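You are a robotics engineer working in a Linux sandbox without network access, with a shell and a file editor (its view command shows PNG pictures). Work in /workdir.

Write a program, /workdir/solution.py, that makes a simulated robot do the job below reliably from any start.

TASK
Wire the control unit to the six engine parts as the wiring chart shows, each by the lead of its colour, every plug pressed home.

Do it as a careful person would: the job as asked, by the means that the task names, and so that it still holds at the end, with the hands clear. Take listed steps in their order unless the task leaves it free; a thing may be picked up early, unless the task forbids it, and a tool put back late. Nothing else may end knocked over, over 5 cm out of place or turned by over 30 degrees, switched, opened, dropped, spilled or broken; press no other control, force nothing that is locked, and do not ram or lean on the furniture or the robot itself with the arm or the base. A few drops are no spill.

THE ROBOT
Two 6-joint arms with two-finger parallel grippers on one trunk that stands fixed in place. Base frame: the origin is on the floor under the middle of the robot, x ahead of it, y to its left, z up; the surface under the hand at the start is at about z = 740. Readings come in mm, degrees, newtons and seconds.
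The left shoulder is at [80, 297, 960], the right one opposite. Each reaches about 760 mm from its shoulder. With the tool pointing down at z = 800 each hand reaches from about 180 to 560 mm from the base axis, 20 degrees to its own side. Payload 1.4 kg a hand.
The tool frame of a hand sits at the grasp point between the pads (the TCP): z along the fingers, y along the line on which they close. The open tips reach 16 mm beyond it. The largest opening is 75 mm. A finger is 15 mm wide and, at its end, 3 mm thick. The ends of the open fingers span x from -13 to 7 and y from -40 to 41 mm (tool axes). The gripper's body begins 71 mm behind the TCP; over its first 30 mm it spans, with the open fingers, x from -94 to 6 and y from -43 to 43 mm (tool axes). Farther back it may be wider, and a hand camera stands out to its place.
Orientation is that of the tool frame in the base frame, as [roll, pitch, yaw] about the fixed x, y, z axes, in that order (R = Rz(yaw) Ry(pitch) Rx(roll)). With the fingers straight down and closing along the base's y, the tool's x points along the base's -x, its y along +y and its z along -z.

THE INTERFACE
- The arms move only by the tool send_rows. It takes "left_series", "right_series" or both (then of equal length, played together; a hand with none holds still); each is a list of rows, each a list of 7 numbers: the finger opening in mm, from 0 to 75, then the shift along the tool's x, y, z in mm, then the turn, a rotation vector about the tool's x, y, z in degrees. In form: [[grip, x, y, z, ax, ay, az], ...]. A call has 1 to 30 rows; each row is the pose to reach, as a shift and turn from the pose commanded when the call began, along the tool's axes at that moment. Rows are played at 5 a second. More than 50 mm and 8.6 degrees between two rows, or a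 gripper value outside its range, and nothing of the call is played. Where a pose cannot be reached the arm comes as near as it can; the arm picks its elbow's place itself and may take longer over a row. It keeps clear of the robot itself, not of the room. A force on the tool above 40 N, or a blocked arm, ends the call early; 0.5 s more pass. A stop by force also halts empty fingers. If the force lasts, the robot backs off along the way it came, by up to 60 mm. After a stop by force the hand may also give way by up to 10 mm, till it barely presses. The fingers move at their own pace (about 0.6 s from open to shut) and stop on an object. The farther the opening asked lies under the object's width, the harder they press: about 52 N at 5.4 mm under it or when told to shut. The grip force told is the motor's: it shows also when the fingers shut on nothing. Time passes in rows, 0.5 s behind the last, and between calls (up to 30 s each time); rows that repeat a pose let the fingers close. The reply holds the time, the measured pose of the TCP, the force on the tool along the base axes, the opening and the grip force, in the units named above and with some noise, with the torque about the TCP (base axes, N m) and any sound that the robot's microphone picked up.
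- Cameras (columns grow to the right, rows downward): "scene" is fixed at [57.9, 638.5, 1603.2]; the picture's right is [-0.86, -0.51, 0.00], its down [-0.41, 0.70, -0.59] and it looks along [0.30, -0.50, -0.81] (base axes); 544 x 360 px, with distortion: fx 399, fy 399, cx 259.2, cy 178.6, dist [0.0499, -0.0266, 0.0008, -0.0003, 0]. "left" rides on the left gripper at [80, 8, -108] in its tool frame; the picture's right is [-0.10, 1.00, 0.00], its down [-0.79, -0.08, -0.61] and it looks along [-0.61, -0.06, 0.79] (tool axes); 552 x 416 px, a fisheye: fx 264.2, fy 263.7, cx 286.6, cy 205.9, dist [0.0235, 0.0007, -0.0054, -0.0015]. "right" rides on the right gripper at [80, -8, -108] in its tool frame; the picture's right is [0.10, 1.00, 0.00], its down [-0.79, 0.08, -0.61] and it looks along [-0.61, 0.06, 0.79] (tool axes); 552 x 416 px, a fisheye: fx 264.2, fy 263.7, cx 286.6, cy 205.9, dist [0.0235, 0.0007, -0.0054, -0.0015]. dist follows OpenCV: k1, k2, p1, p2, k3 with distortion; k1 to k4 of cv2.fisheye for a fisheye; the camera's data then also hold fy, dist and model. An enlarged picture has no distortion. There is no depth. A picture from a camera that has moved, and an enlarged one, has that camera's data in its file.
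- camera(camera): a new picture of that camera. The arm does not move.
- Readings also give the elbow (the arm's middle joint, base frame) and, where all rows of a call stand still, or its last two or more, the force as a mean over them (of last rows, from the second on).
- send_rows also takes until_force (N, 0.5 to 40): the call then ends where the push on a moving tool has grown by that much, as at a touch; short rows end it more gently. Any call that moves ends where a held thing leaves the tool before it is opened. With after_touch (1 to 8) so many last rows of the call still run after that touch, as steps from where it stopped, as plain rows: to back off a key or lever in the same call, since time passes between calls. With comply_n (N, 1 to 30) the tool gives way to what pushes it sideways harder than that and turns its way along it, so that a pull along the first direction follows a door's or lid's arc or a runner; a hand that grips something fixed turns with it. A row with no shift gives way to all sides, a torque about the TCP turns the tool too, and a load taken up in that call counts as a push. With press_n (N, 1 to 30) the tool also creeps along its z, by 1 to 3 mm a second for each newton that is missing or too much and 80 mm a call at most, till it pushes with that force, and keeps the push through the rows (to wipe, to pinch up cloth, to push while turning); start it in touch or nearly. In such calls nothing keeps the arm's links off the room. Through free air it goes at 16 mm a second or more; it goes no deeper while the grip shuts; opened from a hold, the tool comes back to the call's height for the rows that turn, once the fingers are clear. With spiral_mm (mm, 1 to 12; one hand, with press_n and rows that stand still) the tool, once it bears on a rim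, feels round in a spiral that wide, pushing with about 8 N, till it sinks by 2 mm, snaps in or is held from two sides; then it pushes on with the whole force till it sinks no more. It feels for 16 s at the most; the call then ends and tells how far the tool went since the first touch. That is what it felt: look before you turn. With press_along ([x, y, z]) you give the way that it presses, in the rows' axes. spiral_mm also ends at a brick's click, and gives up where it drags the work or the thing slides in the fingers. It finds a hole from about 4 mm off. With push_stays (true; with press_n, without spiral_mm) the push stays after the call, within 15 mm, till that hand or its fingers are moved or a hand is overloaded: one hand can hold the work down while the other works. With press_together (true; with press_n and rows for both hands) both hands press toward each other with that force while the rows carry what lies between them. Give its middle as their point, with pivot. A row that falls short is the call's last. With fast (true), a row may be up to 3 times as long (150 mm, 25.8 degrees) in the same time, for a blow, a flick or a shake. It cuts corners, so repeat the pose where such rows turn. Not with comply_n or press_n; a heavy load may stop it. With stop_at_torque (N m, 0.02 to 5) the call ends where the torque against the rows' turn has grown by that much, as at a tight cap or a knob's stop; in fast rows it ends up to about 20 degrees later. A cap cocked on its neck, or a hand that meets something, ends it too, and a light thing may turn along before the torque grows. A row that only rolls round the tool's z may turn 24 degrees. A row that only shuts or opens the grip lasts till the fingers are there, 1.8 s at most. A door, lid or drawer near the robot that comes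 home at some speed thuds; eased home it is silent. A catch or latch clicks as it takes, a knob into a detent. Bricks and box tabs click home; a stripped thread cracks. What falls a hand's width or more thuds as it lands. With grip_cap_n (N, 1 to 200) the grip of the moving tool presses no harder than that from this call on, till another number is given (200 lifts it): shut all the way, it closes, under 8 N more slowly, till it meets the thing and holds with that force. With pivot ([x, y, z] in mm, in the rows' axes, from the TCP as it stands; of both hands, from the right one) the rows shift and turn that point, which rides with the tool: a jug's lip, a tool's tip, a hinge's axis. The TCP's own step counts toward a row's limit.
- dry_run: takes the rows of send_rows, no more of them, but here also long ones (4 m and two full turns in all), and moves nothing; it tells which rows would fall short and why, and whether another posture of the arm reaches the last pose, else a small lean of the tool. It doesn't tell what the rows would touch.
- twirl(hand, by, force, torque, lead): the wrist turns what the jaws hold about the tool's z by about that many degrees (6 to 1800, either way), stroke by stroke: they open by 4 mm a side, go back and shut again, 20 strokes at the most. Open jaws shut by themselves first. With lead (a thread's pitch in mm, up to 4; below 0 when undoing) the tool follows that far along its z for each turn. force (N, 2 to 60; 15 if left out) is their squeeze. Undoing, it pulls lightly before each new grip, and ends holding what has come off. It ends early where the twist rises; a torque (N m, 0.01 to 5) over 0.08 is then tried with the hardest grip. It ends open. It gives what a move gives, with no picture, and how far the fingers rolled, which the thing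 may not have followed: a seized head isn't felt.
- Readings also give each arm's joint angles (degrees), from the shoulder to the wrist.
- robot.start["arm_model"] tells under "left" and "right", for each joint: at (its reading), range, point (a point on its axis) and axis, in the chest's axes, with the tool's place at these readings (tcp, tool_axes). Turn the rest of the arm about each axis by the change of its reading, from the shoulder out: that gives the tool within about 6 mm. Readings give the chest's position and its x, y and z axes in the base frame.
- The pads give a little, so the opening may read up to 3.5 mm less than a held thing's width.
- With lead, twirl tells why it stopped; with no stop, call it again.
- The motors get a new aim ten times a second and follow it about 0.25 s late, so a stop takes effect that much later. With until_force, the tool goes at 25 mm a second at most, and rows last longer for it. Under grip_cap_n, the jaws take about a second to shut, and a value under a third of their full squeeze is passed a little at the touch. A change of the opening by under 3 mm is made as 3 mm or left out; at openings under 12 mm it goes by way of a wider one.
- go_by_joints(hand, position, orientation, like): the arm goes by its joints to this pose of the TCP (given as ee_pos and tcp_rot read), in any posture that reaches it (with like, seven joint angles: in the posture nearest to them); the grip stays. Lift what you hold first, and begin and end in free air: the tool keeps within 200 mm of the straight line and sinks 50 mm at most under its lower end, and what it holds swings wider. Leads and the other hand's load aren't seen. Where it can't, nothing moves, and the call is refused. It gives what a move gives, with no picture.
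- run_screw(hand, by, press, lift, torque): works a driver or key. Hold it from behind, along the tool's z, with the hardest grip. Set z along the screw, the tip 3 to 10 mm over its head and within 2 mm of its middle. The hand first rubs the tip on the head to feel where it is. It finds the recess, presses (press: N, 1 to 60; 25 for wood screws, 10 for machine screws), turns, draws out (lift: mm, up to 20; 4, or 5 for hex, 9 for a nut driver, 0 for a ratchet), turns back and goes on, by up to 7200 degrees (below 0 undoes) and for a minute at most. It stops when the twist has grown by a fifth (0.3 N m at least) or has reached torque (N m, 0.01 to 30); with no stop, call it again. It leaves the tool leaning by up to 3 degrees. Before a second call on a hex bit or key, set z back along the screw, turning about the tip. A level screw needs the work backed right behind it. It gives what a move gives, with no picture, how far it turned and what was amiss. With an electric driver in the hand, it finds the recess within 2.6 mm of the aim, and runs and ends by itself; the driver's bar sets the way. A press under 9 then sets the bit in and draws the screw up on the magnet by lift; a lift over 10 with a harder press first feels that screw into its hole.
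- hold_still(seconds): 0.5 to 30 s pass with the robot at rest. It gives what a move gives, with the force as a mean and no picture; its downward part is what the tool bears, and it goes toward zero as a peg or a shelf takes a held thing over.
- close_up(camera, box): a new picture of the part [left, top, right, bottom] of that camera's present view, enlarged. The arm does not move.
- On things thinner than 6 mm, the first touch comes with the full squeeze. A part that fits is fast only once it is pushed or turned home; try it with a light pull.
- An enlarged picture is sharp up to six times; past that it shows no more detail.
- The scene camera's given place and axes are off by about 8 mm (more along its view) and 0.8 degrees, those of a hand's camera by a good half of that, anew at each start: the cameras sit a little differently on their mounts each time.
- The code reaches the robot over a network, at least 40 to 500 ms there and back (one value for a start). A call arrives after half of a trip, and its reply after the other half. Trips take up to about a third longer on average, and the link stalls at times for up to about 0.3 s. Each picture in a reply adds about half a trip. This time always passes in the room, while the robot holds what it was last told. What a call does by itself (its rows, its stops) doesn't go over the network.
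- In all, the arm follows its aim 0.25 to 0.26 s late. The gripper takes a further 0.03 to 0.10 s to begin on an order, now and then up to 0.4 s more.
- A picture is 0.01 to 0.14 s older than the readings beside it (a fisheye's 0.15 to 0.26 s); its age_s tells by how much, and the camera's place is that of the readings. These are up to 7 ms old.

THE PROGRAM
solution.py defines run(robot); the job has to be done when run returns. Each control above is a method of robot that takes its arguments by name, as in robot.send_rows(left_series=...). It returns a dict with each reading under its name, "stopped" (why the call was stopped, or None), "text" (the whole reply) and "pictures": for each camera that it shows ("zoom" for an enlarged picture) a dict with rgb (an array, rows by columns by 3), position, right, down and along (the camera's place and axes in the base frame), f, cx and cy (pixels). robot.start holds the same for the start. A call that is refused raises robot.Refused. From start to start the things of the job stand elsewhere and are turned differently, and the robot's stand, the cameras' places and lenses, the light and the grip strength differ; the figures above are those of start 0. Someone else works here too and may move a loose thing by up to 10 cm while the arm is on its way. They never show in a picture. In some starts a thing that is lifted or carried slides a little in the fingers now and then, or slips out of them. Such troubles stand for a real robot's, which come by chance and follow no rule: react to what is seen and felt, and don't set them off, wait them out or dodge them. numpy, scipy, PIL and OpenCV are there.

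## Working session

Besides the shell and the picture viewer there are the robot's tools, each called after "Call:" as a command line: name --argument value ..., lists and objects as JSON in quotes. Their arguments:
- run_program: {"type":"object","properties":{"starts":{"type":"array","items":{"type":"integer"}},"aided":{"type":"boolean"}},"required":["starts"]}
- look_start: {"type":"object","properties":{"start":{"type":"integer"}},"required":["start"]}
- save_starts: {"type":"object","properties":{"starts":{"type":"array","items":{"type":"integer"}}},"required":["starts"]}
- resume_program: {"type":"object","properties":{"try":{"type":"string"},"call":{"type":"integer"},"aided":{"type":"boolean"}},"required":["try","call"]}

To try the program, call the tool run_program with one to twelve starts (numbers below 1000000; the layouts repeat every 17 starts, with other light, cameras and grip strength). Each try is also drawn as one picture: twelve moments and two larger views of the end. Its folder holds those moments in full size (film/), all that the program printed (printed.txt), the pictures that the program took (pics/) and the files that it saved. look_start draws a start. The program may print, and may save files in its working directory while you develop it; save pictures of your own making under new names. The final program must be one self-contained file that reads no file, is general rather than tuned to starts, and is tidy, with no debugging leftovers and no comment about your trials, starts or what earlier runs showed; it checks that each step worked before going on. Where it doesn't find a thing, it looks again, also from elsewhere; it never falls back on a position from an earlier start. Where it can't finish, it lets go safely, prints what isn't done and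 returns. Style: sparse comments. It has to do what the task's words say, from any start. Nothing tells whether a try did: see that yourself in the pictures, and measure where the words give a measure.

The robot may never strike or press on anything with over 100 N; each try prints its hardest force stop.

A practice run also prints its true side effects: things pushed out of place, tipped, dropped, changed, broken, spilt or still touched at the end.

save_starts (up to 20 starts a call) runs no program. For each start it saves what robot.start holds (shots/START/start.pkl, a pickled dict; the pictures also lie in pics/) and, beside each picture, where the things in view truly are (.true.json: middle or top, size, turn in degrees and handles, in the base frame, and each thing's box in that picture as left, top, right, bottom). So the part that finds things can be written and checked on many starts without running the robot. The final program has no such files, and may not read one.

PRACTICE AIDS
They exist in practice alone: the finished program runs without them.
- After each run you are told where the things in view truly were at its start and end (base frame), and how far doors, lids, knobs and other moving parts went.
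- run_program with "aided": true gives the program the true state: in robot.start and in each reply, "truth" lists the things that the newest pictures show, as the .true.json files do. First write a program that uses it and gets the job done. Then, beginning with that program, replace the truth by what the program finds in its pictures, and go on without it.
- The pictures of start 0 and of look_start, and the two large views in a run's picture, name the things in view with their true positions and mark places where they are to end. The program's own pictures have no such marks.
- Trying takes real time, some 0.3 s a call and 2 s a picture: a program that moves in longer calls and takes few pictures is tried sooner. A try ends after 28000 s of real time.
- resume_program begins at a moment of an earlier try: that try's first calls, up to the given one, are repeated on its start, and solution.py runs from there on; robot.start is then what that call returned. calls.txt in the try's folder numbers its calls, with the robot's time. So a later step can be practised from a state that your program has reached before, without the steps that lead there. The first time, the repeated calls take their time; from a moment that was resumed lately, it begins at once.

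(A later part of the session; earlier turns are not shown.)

```bash
cd /workdir && cat src/a_base.py src/b_view.py src/c_bench.py src/d_plug.py
```

```text
"""Wires the control unit to the six engine parts, one plug at a time.

Lengths are in mm and angles in radians. The bench frame has its origin in the
middle of the row of socket mouths, x into the sockets and z up. A plug's frame
has its origin in the middle of its body, x along its nose and y across its width.
"""
from collections import Counter, namedtuple
from contextlib import suppress
from functools import partial
from itertools import islice

import cv2
import numpy as np
from scipy.ndimage import gaussian_filter1d
from scipy.spatial import ConvexHull
from scipy.spatial.transform import Rotation

DEG = np.pi / 180
TABLE = 740.
SOCKET_HEIGHT = 47.
SOCKETS = {'PEDAL': 362., 'AIR': 266., 'OXYGEN': 176., '1': 100., '2': 60., '3': 20., '4': -20.,
           '5': -60., '6': -100., 'CRANK': -176., 'COIL': -258., 'THROTTLE': -362.}
CHART = {'blue': ('1', 'AIR'), 'red': ('2', 'PEDAL'), 'yellow': ('3', 'CRANK'),
         'green': ('4', 'OXYGEN'), 'orange': ('5', 'THROTTLE'), 'white': ('6', 'COIL')}
COLOURS = {name: colour for colour, names in CHART.items() for name in names}
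BODY = np.array([12., 10., 7.])
NOSE_TIP = 22.
WOOD = np.array([170., 125., 72.])
X, Y, Z = np.eye(3)


class Trouble(Exception):
    """A step did not work; the caller looks again and retries."""


# ---------------------------------------------------------------- geometry

def norm(v, **kw):
    return np.linalg.norm(v, axis=-1, **kw)


def unit(v):
    return v / np.maximum(norm(v, keepdims=True), 1e-12)


def ramp(v, zero, one):
    return np.clip((v - zero) / (one - zero), 0, 1)


def wrap(angle):
    return (angle + np.pi) % (2 * np.pi) - np.pi


def turn(v):
    return cv2.Rodrigues(np.asarray(v, float))[0]


def about(axis, angle):
    c, s = np.cos(angle), np.sin(angle)
    return np.array((((1, 0, 0), (0, c, -s), (0, s, c)), ((c, 0, s), (0, 1, 0), (-s, 0, c)), ((c, -s, 0), (s, c, 0), (0, 0, 1)))[axis])


def turn_of(R):
    return Rotation.from_matrix(R).as_rotvec()


def frame(R=None, p=(0, 0, 0)):
    T = np.eye(4)
    T[:3, 3] = p
    if R is not None:
        T[:3, :3] = R
    return T


def inv(T):
    return frame(T[:3, :3].T, -T[:3, :3].T @ T[:3, 3])


def apply(T, P):
    return np.asarray(P, float) @ T[:3, :3].T + T[:3, 3]


def shifted(T, d):
    return frame(T[:3, :3], T[:3, 3] + d)


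def nudged(T, x):
    return T @ frame(turn(x[3:]), x[:3])


def difference(A, B):
    """The shift and turn, in A's axes, that lead from A to B."""
    D = inv(A) @ B
    return np.r_[D[:3, 3], turn_of(D[:3, :3])]


def heading_of(T):
    return np.arctan2(T[1, 0], T[0, 0])


def tool_axes(heading, tilt):
    """Fingers down, then swung forward by tilt; the camera trails behind."""
    return turn(Z * heading) @ turn(-Y * tilt) @ np.diag([-1., 1, -1])


def corners(lo, hi):
    return np.array([(x, y, z) for x in (lo[0], hi[0]) for y in (lo[1], hi[1]) for z in (lo[2], hi[2])], float)


def planes_of(points):
    return np.unique(ConvexHull(points).equations.round(6), axis=0)


def hidden(P, eye, planes, margin=0.):
    """Which points a convex solid hides from the eye."""
    start = planes[:, :3] @ eye + planes[:, 3] - margin
    rate = (P - eye) @ planes[:, :3].T
    t = -start / np.where(np.abs(rate) < 1e-9, 1e-9, rate)
    enter = np.where(rate < 0, t, 0).max(-1).clip(0)
    return enter < np.where(rate >= 0, t, 1).min(-1).clip(None, 1)


def box_distance(P, lo, hi):
    d = np.maximum(np.subtract(lo, P), np.subtract(P, hi))
    return norm(np.maximum(d, 0)) + np.minimum(d.max(-1), 0)


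# Cuts through a finger: tool z, the x of its sloping edge, its thickness.
FINGER = [(16, -4.3, 3), (-3, -22, 6.2), (-20, -38, 10.5), (-45, -66, 20), (-62, -94, 26)]
CAMERA_BODY = ((62, -26, -140), (108, 26, -94))
HAND_BODY = ((-96, -47, -250), (7, 47, -60))


def gripper_solids(width):
    solids = [corners(*HAND_BODY)]
    for side in (1, -1):
        for pair in zip(FINGER, FINGER[1:]):
            solids.append(np.array([(x, side * (width / 2 + y), z)
                                    for z, far, thick in pair for x in (7, far) for y in (0, thick)]))
    return solids


# ---------------------------------------------------------------- pictures

def sample(image, uv):
    flat = np.asarray(uv, np.float32).reshape(-1, 2)
    padded = np.concatenate([flat, np.zeros((-len(flat) % 1024, 2), np.float32)]).reshape(-1, 1024, 2)
    out = cv2.remap(image, padded, None, cv2.INTER_LINEAR, borderMode=cv2.BORDER_REPLICATE)
    return out.reshape((-1,) + image.shape[2:])[:len(flat)].reshape(np.shape(uv)[:-1] + image.shape[2:])


# Where each hue begins, is sure from and to, and ends, in degrees.
HUES = {'red': (-35, -20, 8, 13), 'orange': (8, 13, 23, 27), 'wood': (23, 27, 37, 41), 'yellow': (37, 41, 60, 70),
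        'green': (70, 95, 160, 180), 'blue': (190, 205, 250, 270)}


def likeness(rgb, colour):
    """From 0 to 1, how well balanced pixels fit a colour."""
    hue, saturation, value = cv2.cvtColor(np.float32(rgb).reshape(1, -1, 3), cv2.COLOR_RGB2HSV).T.reshape(3, *rgb.shape[:-1])
    if colour == 'white':
        return ramp(saturation, .28, .18) * ramp(value, 100, 145)
    if colour == 'dark':
        return ramp(saturation * value / (value + 10), .42, .27) * ramp(value, 150, 105)
    pale = .12 if colour == 'wood' else .35 if colour == 'yellow' else .22
    return np.interp((hue + 60) % 360 - 60, HUES[colour], (0, 1, 1, 0)) * ramp(saturation, pale, pale + .14) * ramp(value, 25, 50)


class View:
    """A hand camera's picture, with its lens and the state of the hand."""

    def __init__(self, picture, arm):
        self.f = np.array([picture['f'], picture.get('fy', picture['f'])], float)
        self.c = np.array([picture['cx'], picture['cy']], float)
        self.k = np.array(picture['dist']) if picture.get('model') == 'fisheye' else None
        self.size = np.array(picture['rgb'].shape[1::-1])
        u, _, vt = np.linalg.svd(np.array([picture['right'], picture['down'], picture['along']]).T)
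        self.reported = frame(u @ vt, picture['position'])
        self.arm, self.q, self.width = arm, arm.q.copy(), arm.width
        self.rgb = picture['rgb'].astype(np.float32)
        if arm.gain is not None:
            self.rgb *= arm.gain.astype(np.float32)
            small = self.rgb[::4, ::4]
            wood = (likeness(small, 'wood') > .8) & (small[..., 0] > 50) & (small[..., 2] < .6 * small[..., 0])
            if wood.mean() > .06:
                self.rgb *= np.float32(np.clip(WOOD[0] / np.median(small[wood][:, 0]), .6, 1.6))
        self.gripper = [planes_of(solid) for solid in gripper_solids(self.width)]

    @property
    def pose(self):
        return self.arm.true_pose(self.q) @ self.arm.mount

    def distort(self, t):
        u = t * t
        return 1 + u * (self.k[0] + u * (self.k[1] + u * (self.k[2] + u * self.k[3])))

    def project(self, P):
        if self.k is None:
            return P[..., :2] / np.maximum(P[..., 2:], 1e-3) * self.f + self.c
        t = np.minimum(np.arctan2(norm(P[..., :2], keepdims=True), P[..., 2:]), 1.4)
        return unit(P[..., :2]) * t * self.distort(t) * self.f + self.c

    def rays(self, uv):
        p = (np.asarray(uv, float) - self.c) / self.f
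        if self.k is None:
            return unit(np.concatenate([p, np.ones_like(p[..., :1])], -1))
        r = t = np.minimum(norm(p, keepdims=True), 1.25)
        for _ in range(5):
            t = r / self.distort(t)
        return np.concatenate([unit(p) * np.sin(t), np.cos(t)], -1)

    def sees(self, P, margin=1.):
        """Which points (camera frame) lie in the picture and clear of the gripper."""
        uv = self.project(P)
        seen = (uv > 3).all(-1) & (uv < self.size - 4).all(-1) & (P[..., 2] > .52 * norm(P))
        if margin is not None:
            mount = self.arm.mount
            in_tool = apply(mount, P)
            for planes in self.gripper:
                seen &= ~hidden(in_tool, mount[:3, 3], planes, margin)
        return seen


# Edge samples are rows of ten: point, direction, outward side and kind.
DARK_INSIDE, LIGHT_INSIDE, METAL_INSIDE, PLUG_BODY, PLUG_DARK = range(5)


def line(a, b, outward, count, kind):
    a, b = np.asarray(a, float), np.asarray(b, float)
    rows = np.empty((count, 10))
    rows[:, :3] = a + (np.arange(count)[:, None] + .5) / count * (b - a)
    rows[:, 3:] = (*unit(b - a), *outward, kind)
    return rows


def rectangle(x, y, z, width, height, counts, kind):
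    w, h = width / 2, height / 2
    return np.vstack([line((x, y - w + .8, z + s * h), (x, y + w - .8, z + s * h), s * Z, counts[0], kind) for s in (1, -1)]
                     + [line((x, y + s * w, z - h + .8), (x, y + s * w, z + h - .8), s * Y, counts[1], kind) for s in (1, -1)])


def outline(middle, half, radius, eye, counts, kind):
    """The silhouette of a rounded box as seen from the eye."""
    rows, inner, axes = [np.empty((0, 10))], np.subtract(half, radius), np.eye(3)
    for a, b, c in ((0, 1, 2), (1, 2, 0), (2, 0, 1)):
        for sb, sc in ((1, 1), (1, -1), (-1, 1), (-1, -1)):
            edge = middle + sb * inner[b] * axes[b] + sc * inner[c] * axes[c]
            v = eye - edge
            if counts[a] and (v[b] * sb > radius) != (v[c] * sc > radius):
                reach = np.arccos(min(radius / np.hypot(v[b], v[c]), 1))
                angles = np.arctan2(v[c], v[b]) + np.array([reach, -reach])
                angle = angles[np.argmax(np.cos(angles) * sb + np.sin(angles) * sc)]
                n, d = np.cos(angle) * axes[b] + np.sin(angle) * axes[c], (inner[a] - .3) * axes[a]
                rows.append(line(edge + radius * n - d, edge + radius * n + d, n, counts[a], kind))
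    return np.vstack(rows)


def edge_profiles(view, T, edges, reach, colour):
    """Each edge's place in the picture, its normal, and the edge strength along that normal."""
    P, R = apply(T, edges[:, :3]), T[:3, :3]
    uv = view.project(P)
    along = unit(view.project(P + .2 * edges[:, 3:6] @ R.T) - uv)
    normal = along[:, ::-1] * [1, -1]
    normal *= np.sign(np.sum(normal * (view.project(P + .2 * edges[:, 6:9] @ R.T) - uv), 1, keepdims=True))
    steps = np.arange(-2 * reach - 6, 2 * reach + 7) / 2
    spread = np.array([-1., 0, 1])[:, None] * (1 if view.k is not None else 2)
    rgb = sample(view.rgb, uv[:, None, None] + steps[:, None, None] * normal[:, None, None]
                 + spread * along[:, None, None]).mean(2)
    slope = 2 * gaussian_filter1d(np.log(rgb + 60), 1.5, axis=1, order=1)
    kind = edges[:, 9, None]
    if colour is None:
        strength = np.select([kind == DARK_INSIDE, kind == LIGHT_INSIDE],
                             [slope.mean(2), -slope[..., 2]], 2 * (slope[..., 0] - slope[..., 2]))
    else:
        inside = np.where(kind == PLUG_BODY, likeness(rgb, colour), likeness(rgb, 'dark'))
        strength = norm(slope) * np.roll(inside, 5, 1) * (1 - .8 * np.roll(inside, -5, 1))
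    return uv, normal, steps[6:-6], strength[:, 6:-6]


def fit_edges(view, T, edges_for, spread, reaches, colour=None, prior=None):
    """Refines a pose (camera frame) against a model's edges.

    Returns the pose, the information on it and the share of edges that fit."""
    prior = T if prior is None else prior
    stiffness = np.diag(1 / np.square(spread))
    for reach in reaches:
        edges = edges_for(T)
        if len(edges) < 12:
            return T, np.zeros((6, 6)), 0.
        uv, normal, steps, strength = edge_profiles(view, T, edges, int(np.ceil(reach)) + 1, colour)
        rows = np.arange(len(edges))
        peak = 1 + (np.minimum(strength, .12 + .1 * strength) * np.exp(-.7 * (steps / reach) ** 2))[:, 1:-1].argmax(1)
        for _ in range(3):
            peak = np.clip(peak + np.argmax([strength[rows, peak + s] for s in (-1, 0, 1)], 0) - 1, 1, len(steps) - 2)
        a, b, c = (strength[rows, peak + s] for s in (-1, 0, 1))
        found = uv + normal * (steps[peak] + .5 * np.clip(.5 * (a - c) / np.minimum(a - 2 * b + c, -1e-9), -1, 1))[:, None]
        trust = ramp(b, .008, .03)

        def misfit(pose):
            return np.sum((view.project(apply(pose, edges[:, :3])) - found) * normal, 1)

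        scale = max(reach / 3, .5)
        for _ in range(4):
            r = misfit(T)
            J = np.array([(misfit(nudged(T, e)) - r) / 1e-4 for e in np.eye(6) * 1e-4]).T
            weight = trust / (1 + (r / scale) ** 2) ** 2 / (2 * scale) ** 2
            information = J.T @ (J * weight[:, None])
            T = nudged(T, np.linalg.solve(information + stiffness, stiffness @ difference(T, prior) - J.T @ (weight * r)))
    return T, information, float(np.mean((np.abs(misfit(T)) < 2 * scale) * trust))


def best_shift(view, T, edges, reach, colour=None, depths=(0,)):
    """Moves a model across and along the line of sight so that the most edges fall on edges in the picture."""
    if len(edges) < 12:
        return T
    middle = apply(T, edges[:, :3]).mean(0)
    centre, scales = view.project(middle), -np.array(depths) / (norm(middle) + depths)
    growth = np.abs(scales).max() * norm(view.project(apply(T, edges[:, :3])) - centre).max()
    uv, normal, steps, strength = edge_profiles(view, T, edges, int(1.5 * reach + growth) + 2, colour)
    strength = gaussian_filter1d(np.clip(strength, 0, .08), 1 + reach / 8, axis=1)
    grid = np.stack(np.meshgrid(*2 * [np.linspace(-reach, reach, 33)]), -1).reshape(-1, 2)
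    offsets = grid @ normal.T + scales[:, None, None] * np.sum((uv - centre) * normal, 1)
    score = strength[np.arange(len(edges)), np.rint(2 * (offsets - steps[0])).astype(int)].sum(-1)
    depth, shift = np.unravel_index((score * (1 - .1 * (norm(grid) / reach) ** 2)).argmax(), score.shape)
    a, b = view.rays([centre, centre + grid[shift]])
    return frame(turn(np.cross(a, b))) @ shifted(T, a * depths[depth])


def finger_edges(width, eye):
    rows = []
    for s in (1, -1):
        y = s * width / 2
        rows += [line((7, y + s * 2.97, 15), (7, y + s * 6.02, -2), s * Y, 10, DARK_INSIDE),
                 line((7, y + s * 6.42, -5), (7, y + s * 9.52, -18), s * Y, 6, DARK_INSIDE),
                 line((7, y + s * .5, 16), (7, y + s * 2, 16), Z, 6, DARK_INSIDE)]
        if s * eye[1] < width / 2 - 4:
            rows += [line((-5.25, y + s * .05, 15), (-24.7, y + s * .53, -6), -s * Y, 10, DARK_INSIDE),
                     line((5.5, y, 16), (-2.7, y, 16), -s * Y + .1 * Z, 4, DARK_INSIDE)]
    return np.vstack(rows)


def fit_fingers(view):
    """Where the camera sits in the tool frame, from a picture of the fingertips."""
    start = inv(view.arm.mount)

    def edges_for(T):
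        edges = finger_edges(view.width, inv(T)[:3, 3])
        return edges[view.sees(apply(T, edges[:, :3]), None)]

    fits = []
    for depth in (0, -5, 5, -10, 10):
        T = shifted(start, Z * depth)
        T = shifted(start, best_shift(view, T, edges_for(T), 70)[:3, 3] - start[:3, 3])
        fits.append(fit_edges(view, T, edges_for, [8] * 3 + [.002] * 3, (12, 8, 5, 3, 2), prior=start))
    T, _, share = max(fits, key=lambda fit: fit[2])
    return inv(T)[:3, 3], share


# ---------------------------------------------------------------- the bench in pictures

PLUG_SOLID = planes_of(corners((-22, -10, -7), (12, 10, 7)))
SOCKET_SOLID = planes_of(corners((0, -12, -9), (14, 12, 9)))
BENCH_EDGES = np.vstack(
    [rectangle(13.9, y, 21, 18.15, 16.15, (4, 4), LIGHT_INSIDE) if name.isdigit()
     else rectangle(13.8, y, 24, 64.15, 17.15, (10, 4), LIGHT_INSIDE) for name, y in SOCKETS.items()]
    + [line((7, -390, -47), (7, 390, -47), -Z, 70, METAL_INSIDE)])


def bench_edges(view, T, plugs):
    """The bench's visible edges; plugs are the poses (bench frame) of plugs in front of it."""
    eye = inv(T)[:3, 3]
    near = [y for y in SOCKETS.values() if norm(eye - Y * y) < 480]
    rows = [BENCH_EDGES]
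    for y in near:
        rows.append(outline(np.array([7.93, y, 0]), (7.93, 12.15, 9.23), 3, eye, (3, 6, 4), DARK_INSIDE))
        if view.k is None:
            rows.append(rectangle(2.45, y, 0, 13.2, 7.2, (4, 2), DARK_INSIDE)[4:])
    edges = np.vstack(rows)
    sight = unit(eye - edges[:, :3])
    edges = edges[(norm(eye - edges[:, :3]) < 480) & (sight[:, 0] < -.3) & view.sees(apply(T, edges[:, :3]), 1.5)]
    seen = np.ones(len(edges), bool)
    for y in near:
        own = (edges[:, 9] == DARK_INSIDE) & (np.abs(edges[:, 1] - y) < 15)
        seen &= own | ~hidden(edges[:, :3] - Y * y, eye - Y * y, SOCKET_SOLID, .5)
    for plug in plugs:
        seen &= ~hidden(apply(inv(plug), edges[:, :3]), apply(inv(plug), eye), PLUG_SOLID, 1.)
    return edges[seen]


def fit_bench(view, T, plugs=(), slack=6.):
    """Refines the bench's pose in the camera frame; slack is how far off it may be."""
    def edges_for(pose):
        return bench_edges(view, pose, plugs)

    edges = edges_for(T)
    if len(edges) < 16:
        return T, np.zeros((6, 6)), 0.
    middle = frame(p=np.median(edges[:, :3], 0))
    reach = slack * view.f[0] / np.percentile(norm(apply(T, edges[:, :3])), 30)
    start = best_shift(view, T, edges, reach)

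    def centred(pose):
        rows = edges_for(pose @ inv(middle))
        rows[:, :3] -= middle[:3, 3]
        return rows

    reaches = (5, 4, 3, 2, 1.5) if view.k is not None else (10, 6, 4, 3, 2)
    pose, information, share = fit_edges(view, start @ middle, centred, [slack] * 3 + [slack / 250] * 3, reaches,
                                         prior=T @ middle)
    lever = np.eye(6)
    lever[:3, 3:] = np.cross(middle[:3, 3], np.eye(3))
    return pose @ inv(middle), lever.T @ information @ lever, share


def search_bench(view):
    """Finds the bench in a wide picture with no guess of where it stands."""
    grey = np.log(cv2.GaussianBlur(view.rgb.mean(2), (0, 0), 1.5) + 20)
    dark = cv2.morphologyEx(grey, cv2.MORPH_BLACKHAT, np.ones((27, 27), np.uint8))
    dark = cv2.GaussianBlur(dark * likeness(cv2.GaussianBlur(view.rgb, (0, 0), 1.5), 'dark'), (0, 0), 3)
    rows, columns = np.nonzero((dark == cv2.dilate(dark, np.ones((13, 13), np.uint8))) & (dark > .2))
    camera, level = view.pose, TABLE + SOCKET_HEIGHT
    eye, rays = camera[:3, 3], view.rays(np.c_[columns, rows])
    lines = rays @ camera[:3, :3].T
    spots = eye + lines * ((level - eye[2]) / np.minimum(lines[:, 2], -.05))[:, None]
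    keep = np.nonzero(view.sees(rays * 300, 4.) & (norm(spots - eye) < 700) & (spots[:, 0] > 350))[0]
    keep = keep[np.argsort(-dark[rows[keep], columns[keep]])][:30]
    ys = np.array(list(SOCKETS.values()))
    first, second = (index.ravel() for index in np.triu_indices(len(ys), 2))
    guesses = []
    for a in keep:
        for b in keep:
            if not 70 < spots[a, 1] - spots[b, 1] < 450 or abs(spots[a, 0] - spots[b, 0]) > 160:
                continue
            for ratio in np.linspace(.86, 1.16, 7):
                step = (spots[a] - eye) - (spots[b] - eye) * ratio
                scale = (ys[first] - ys[second]) / norm(step)
                way = unit(step)
                for i in np.nonzero(np.abs(np.log(scale * ratio ** .5)) < .22)[0] if abs(way[2]) < .12 and way[1] > .85 else ():
                    inward = unit(np.cross(way, Z))
                    guesses.append(frame(np.c_[inward, way, np.cross(inward, way)],
                                         eye + (spots[a] - eye) * scale[i] - way * ys[first[i]] - 3 * inward))
    if not guesses:
        return None
    poses = inv(camera) @ np.array(guesses)
    mouths = np.c_[np.full(len(ys), 3.), ys, np.zeros(len(ys))]
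    places = np.einsum('nij,kj->nki', poses[:, :3, :3], np.r_[mouths, mouths + (11, 20, 0), mouths + (11, 0, -24)])
    values = sample(np.minimum(dark, .5), view.project(places + poses[:, None, :3, 3])).reshape(len(poses), 3, -1)
    score = np.clip(values[:, 0] - values[:, 1:].mean(1), -.1, .3).sum(1)
    fits = []
    for _ in range(8):
        best = score.argmax()
        fits.append(fit_bench(view, poses[best], slack=12))
        score[norm(poses[:, :3, 3] - poses[best, :3, 3]) < 14] = -np.inf
    T, _, _ = max(fits, key=lambda fit: fit[2])
    fits = [fit_bench(view, T @ frame(p=Y * shift), slack=8) for shift in (0, 40, -40, 80, -80)]
    return max(fits, key=lambda fit: fit[2])


# ---------------------------------------------------------------- plugs in pictures

def ring(x, radius):
    angles = np.arange(8) * np.pi / 4
    return np.c_[np.full(8, x), radius * np.cos(angles), radius * np.sin(angles)]


# The convex pieces of a plug from its cable to its nose: where each ends, its corners, whether it is coloured.
PLUG_PIECES = [(-22, np.r_[ring(-30, 2.3), ring(-22, 2.3)], True), (-12, np.r_[ring(-22, 3.2), ring(-12, 5)], False),
               (12, corners(.5 - BODY, BODY - .5), True), (22, corners((12, -6.5, -3.5), (22, 6.5, 3.5)), False)]
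BODY_SOLID = planes_of(corners(-BODY, BODY))
TAIL_SOLID = planes_of(np.r_[ring(-40, 3), ring(-22, 3.4), ring(-12, 5.2)])
NOSE_SOLID = planes_of(PLUG_PIECES[3][1])


def plug_edges(view, T, seated=False):
    eye = inv(T)[:3, 3]
    body = outline(np.zeros(3), (12.1, 10.03, 7.05), 1.75, eye, (12, 12, 7), PLUG_BODY)
    body = body[~hidden(body[:, :3], eye, TAIL_SOLID, .5) & ~hidden(body[:, :3], eye, NOSE_SOLID, -.1)]
    rows = [np.empty((0, 10))]
    if not seated:
        rows += [outline(X * 16, (5.95, 6.55, 3.5), radius, eye, counts, PLUG_DARK) for radius, counts in ((0, (5, 0, 0)), (1.2, (0, 7, 0)))]
    facing, offset = np.arctan2(eye[2], eye[1]), np.hypot(eye[1], eye[2])
    span = np.arccos(np.clip((5 + .175 * (eye[0] + 12)) / offset, -1, 1))
    if .1 < span < 3:
        for angle in (facing + span, facing - span):
            u = np.cos(angle) * Y + np.sin(angle) * Z
            rows.append(line(5 * u - 12 * X, 3.25 * u - 22 * X, u, 5, PLUG_DARK))
    if eye[0] < -.3 * offset:
        for angle in facing + span * np.linspace(-.85, .85, 11):
            u = np.cos(angle) * Y + np.sin(angle) * Z
            rows.append(np.r_[4.95 * u - 12.1 * X, np.cross(X, u), u, PLUG_DARK][None])
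    dark = np.vstack(rows)
    dark = dark[(np.abs(dark[:, 0]) > 12) & ~hidden(dark[:, :3] + .7 * dark[:, 6:9] * (dark[:, :1] > 0), eye, BODY_SOLID)]
    edges = np.r_[body, dark[(dark[:, 0] < 21) | (np.abs(dark[:, 1]) < 5.3)]]
    return edges[view.sees(apply(T, edges[:, :3]), .2)]


class Patch:
    """A small square of a picture round a point, resampled for matching whole plugs."""

    def __init__(self, view, point, colour, half=42., count=70):
        self.view, self.count = view, count
        across = unit(np.cross(Y, point))
        self.axes = np.array([across, np.cross(unit(point), across), unit(point)])
        self.f = norm(point) * count / (2 * half)
        grid = (np.stack(np.meshgrid(*2 * [np.arange(count)]), -1) - count / 2) / self.f
        points = np.dstack([grid, np.ones((count, count))]) @ self.axes * norm(point)
        blur = .4 * view.f[0] / self.f
        rgb = sample(cv2.GaussianBlur(view.rgb, (0, 0), blur) if blur > 1 else view.rgb, view.project(points))
        self.seen = view.sees(points, .5).astype(np.float32)
        self.coloured = likeness(rgb, colour).astype(np.float32)
        self.dark = likeness(rgb, 'dark').astype(np.float32)

    def labels(self, T):
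        """0 for background, then 1 to 4 for the plug's pieces."""
        labels, eye_x = np.zeros((self.count,) * 2, np.uint8), inv(T)[0, 3]
        nearest = min(sum(eye_x > piece[0] for piece in PLUG_PIECES), 3)
        for i in sorted(range(4), key=lambda i: -abs(i - nearest)):
            P = apply(T, PLUG_PIECES[i][1]) @ self.axes.T
            uv = np.rint(16 * (P[:, :2] / P[:, 2:] * self.f + self.count / 2)).astype(np.int32)
            cv2.fillConvexPoly(labels, cv2.convexHull(uv), i + 1, shift=4)
        return labels

    def match(self, T, reach):
        """How well a plug fits near this pose, up to 1, and the pose moved to where it fits best."""
        labels = self.labels(T)
        rim = (cv2.dilate(labels, np.ones((7, 7), np.uint8)) > 0) & (labels == 0)
        rim &= cv2.dilate((labels == 1).astype(np.uint8), np.ones((9, 9), np.uint8)) == 0
        body, dark = (labels == 3) + .7 * (labels == 1), (labels == 2) | (labels == 4)
        pad = int(np.ceil(reach * self.f / norm(T[:3, 3])))
        total = 0
        for image, weights in ((2 * self.coloured - 1, body), (2 * self.dark - 1, 1.3 * dark),
                               (self.coloured, -.9 * rim - .5 * dark), (self.dark, -.3 * rim)):
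            total = total + cv2.matchTemplate(np.pad(image * self.seen, pad), weights.astype(np.float32), cv2.TM_CCORR)
        row, column = np.unravel_index(total.argmax(), total.shape)
        step = np.array([column - pad, row - pad]) @ self.axes[:2] * norm(T[:3, 3]) / self.f
        return total.max() / (body.sum() + 1.3 * dark.sum()), shifted(T, step)


def lying(place, heading, pitch=0., roll=0., lift=0.):
    """The pose of a plug that rests on the table, or this much above it."""
    R = about(2, heading) @ about(1, pitch) @ about(0, roll)
    return frame(R, (*place[:2], TABLE + lift + np.abs(R[2]) @ (BODY - 1.5) + 1.5))


def at_height(camera, point, z):
    """Where the line of sight through a point (camera frame) reaches a height."""
    way = camera[:3, :3] @ unit(point)
    return camera[:3, 3] + way * (z - camera[2, 3]) / min(way[2], -.02)


def match_lying(view, point, colour, reach):
    """The best fits of a plug near a point, lying flat and lying anyhow: their scores and poses (camera frame)."""
    camera = view.pose
    patch = Patch(view, apply(inv(camera), point), colour, 34. + reach)

    def attempt(point, state, reach):
        T = lying(X, *np.multiply(state, (DEG, DEG, DEG, 1)))
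        T[:3, 3] = at_height(camera, point, T[2, 3])
        score, T = patch.match(inv(camera) @ T, reach)
        return score - np.abs(state[1:]) @ (.0012, .0008, .002), T, state

    def best(fits):
        return max(fits, key=lambda fit: fit[0])

    fits = [attempt(apply(inv(camera), point), np.array([heading, 0, 0, 0.]), reach) for heading in range(0, 360, 15)]
    first = best(fits)
    flat = best(attempt(first[1][:3, 3], first[2] + (change, 0, 0, 0), 3) for change in (-8, -4, 0, 4, 8))
    free = []
    for fit in flat, best(fit for fit in fits if np.cos((fit[2][0] - first[2][0]) * DEG) < .7):
        for index, changes in ((3, (6, 12, 20)), (2, (-25, 25, -50, 50, -70, 70, 90)), (1, (-12, 12, -25, 25)), (0, (-7, 7)),
                               (2, (-12, 12)), (1, (-7, 7)), (3, (-3, 3)), (0, (-4, 4))):
            states = [fit[2] + change * np.eye(4)[index] for change in changes]
            fit = best([fit] + [attempt(fit[1][:3, 3], state, 3) for state in states if state[3] >= 0])
        free.append(fit)
    return flat[:2], best(free)[:2]


def match_held(view, T, colour):
    """The best fit of a plug that may have slid or tipped between the fingers: its score and pose."""
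    patch = Patch(view, T[:3, 3], colour)
    fit = patch.match(T, 9)
    for changes in ((-20, -10, 10, 20), (-5, 5)):
        fits = [patch.match(fit[1] @ frame(about(1, change * DEG)), 4) for change in changes]
        fit = max([fit] + [(score - .03, pose) for score, pose in fits], key=lambda fit: fit[0])
    return fit


def fit_plug(view, T, colour, spread, slack=2., prior=None, seated=False):
    """Refines a plug's pose (camera frame) in an enlarged picture; returns it and the share of edges that fit."""
    def edges_for(pose):
        return plug_edges(view, pose, seated)

    size = view.f[0] / norm(T[:3, 3])
    start = best_shift(view, T, edges_for(T), slack * size, colour, np.linspace(-4, 4, 9) * slack)
    reaches = np.maximum(size * np.array([1.4, 1, .7, .5, .35, .35]), 2)
    fit, _, share = fit_edges(view, frame(T[:3, :3], start[:3, 3]), edges_for, spread, reaches, colour, T if prior is None else prior)
    return fit, share
```

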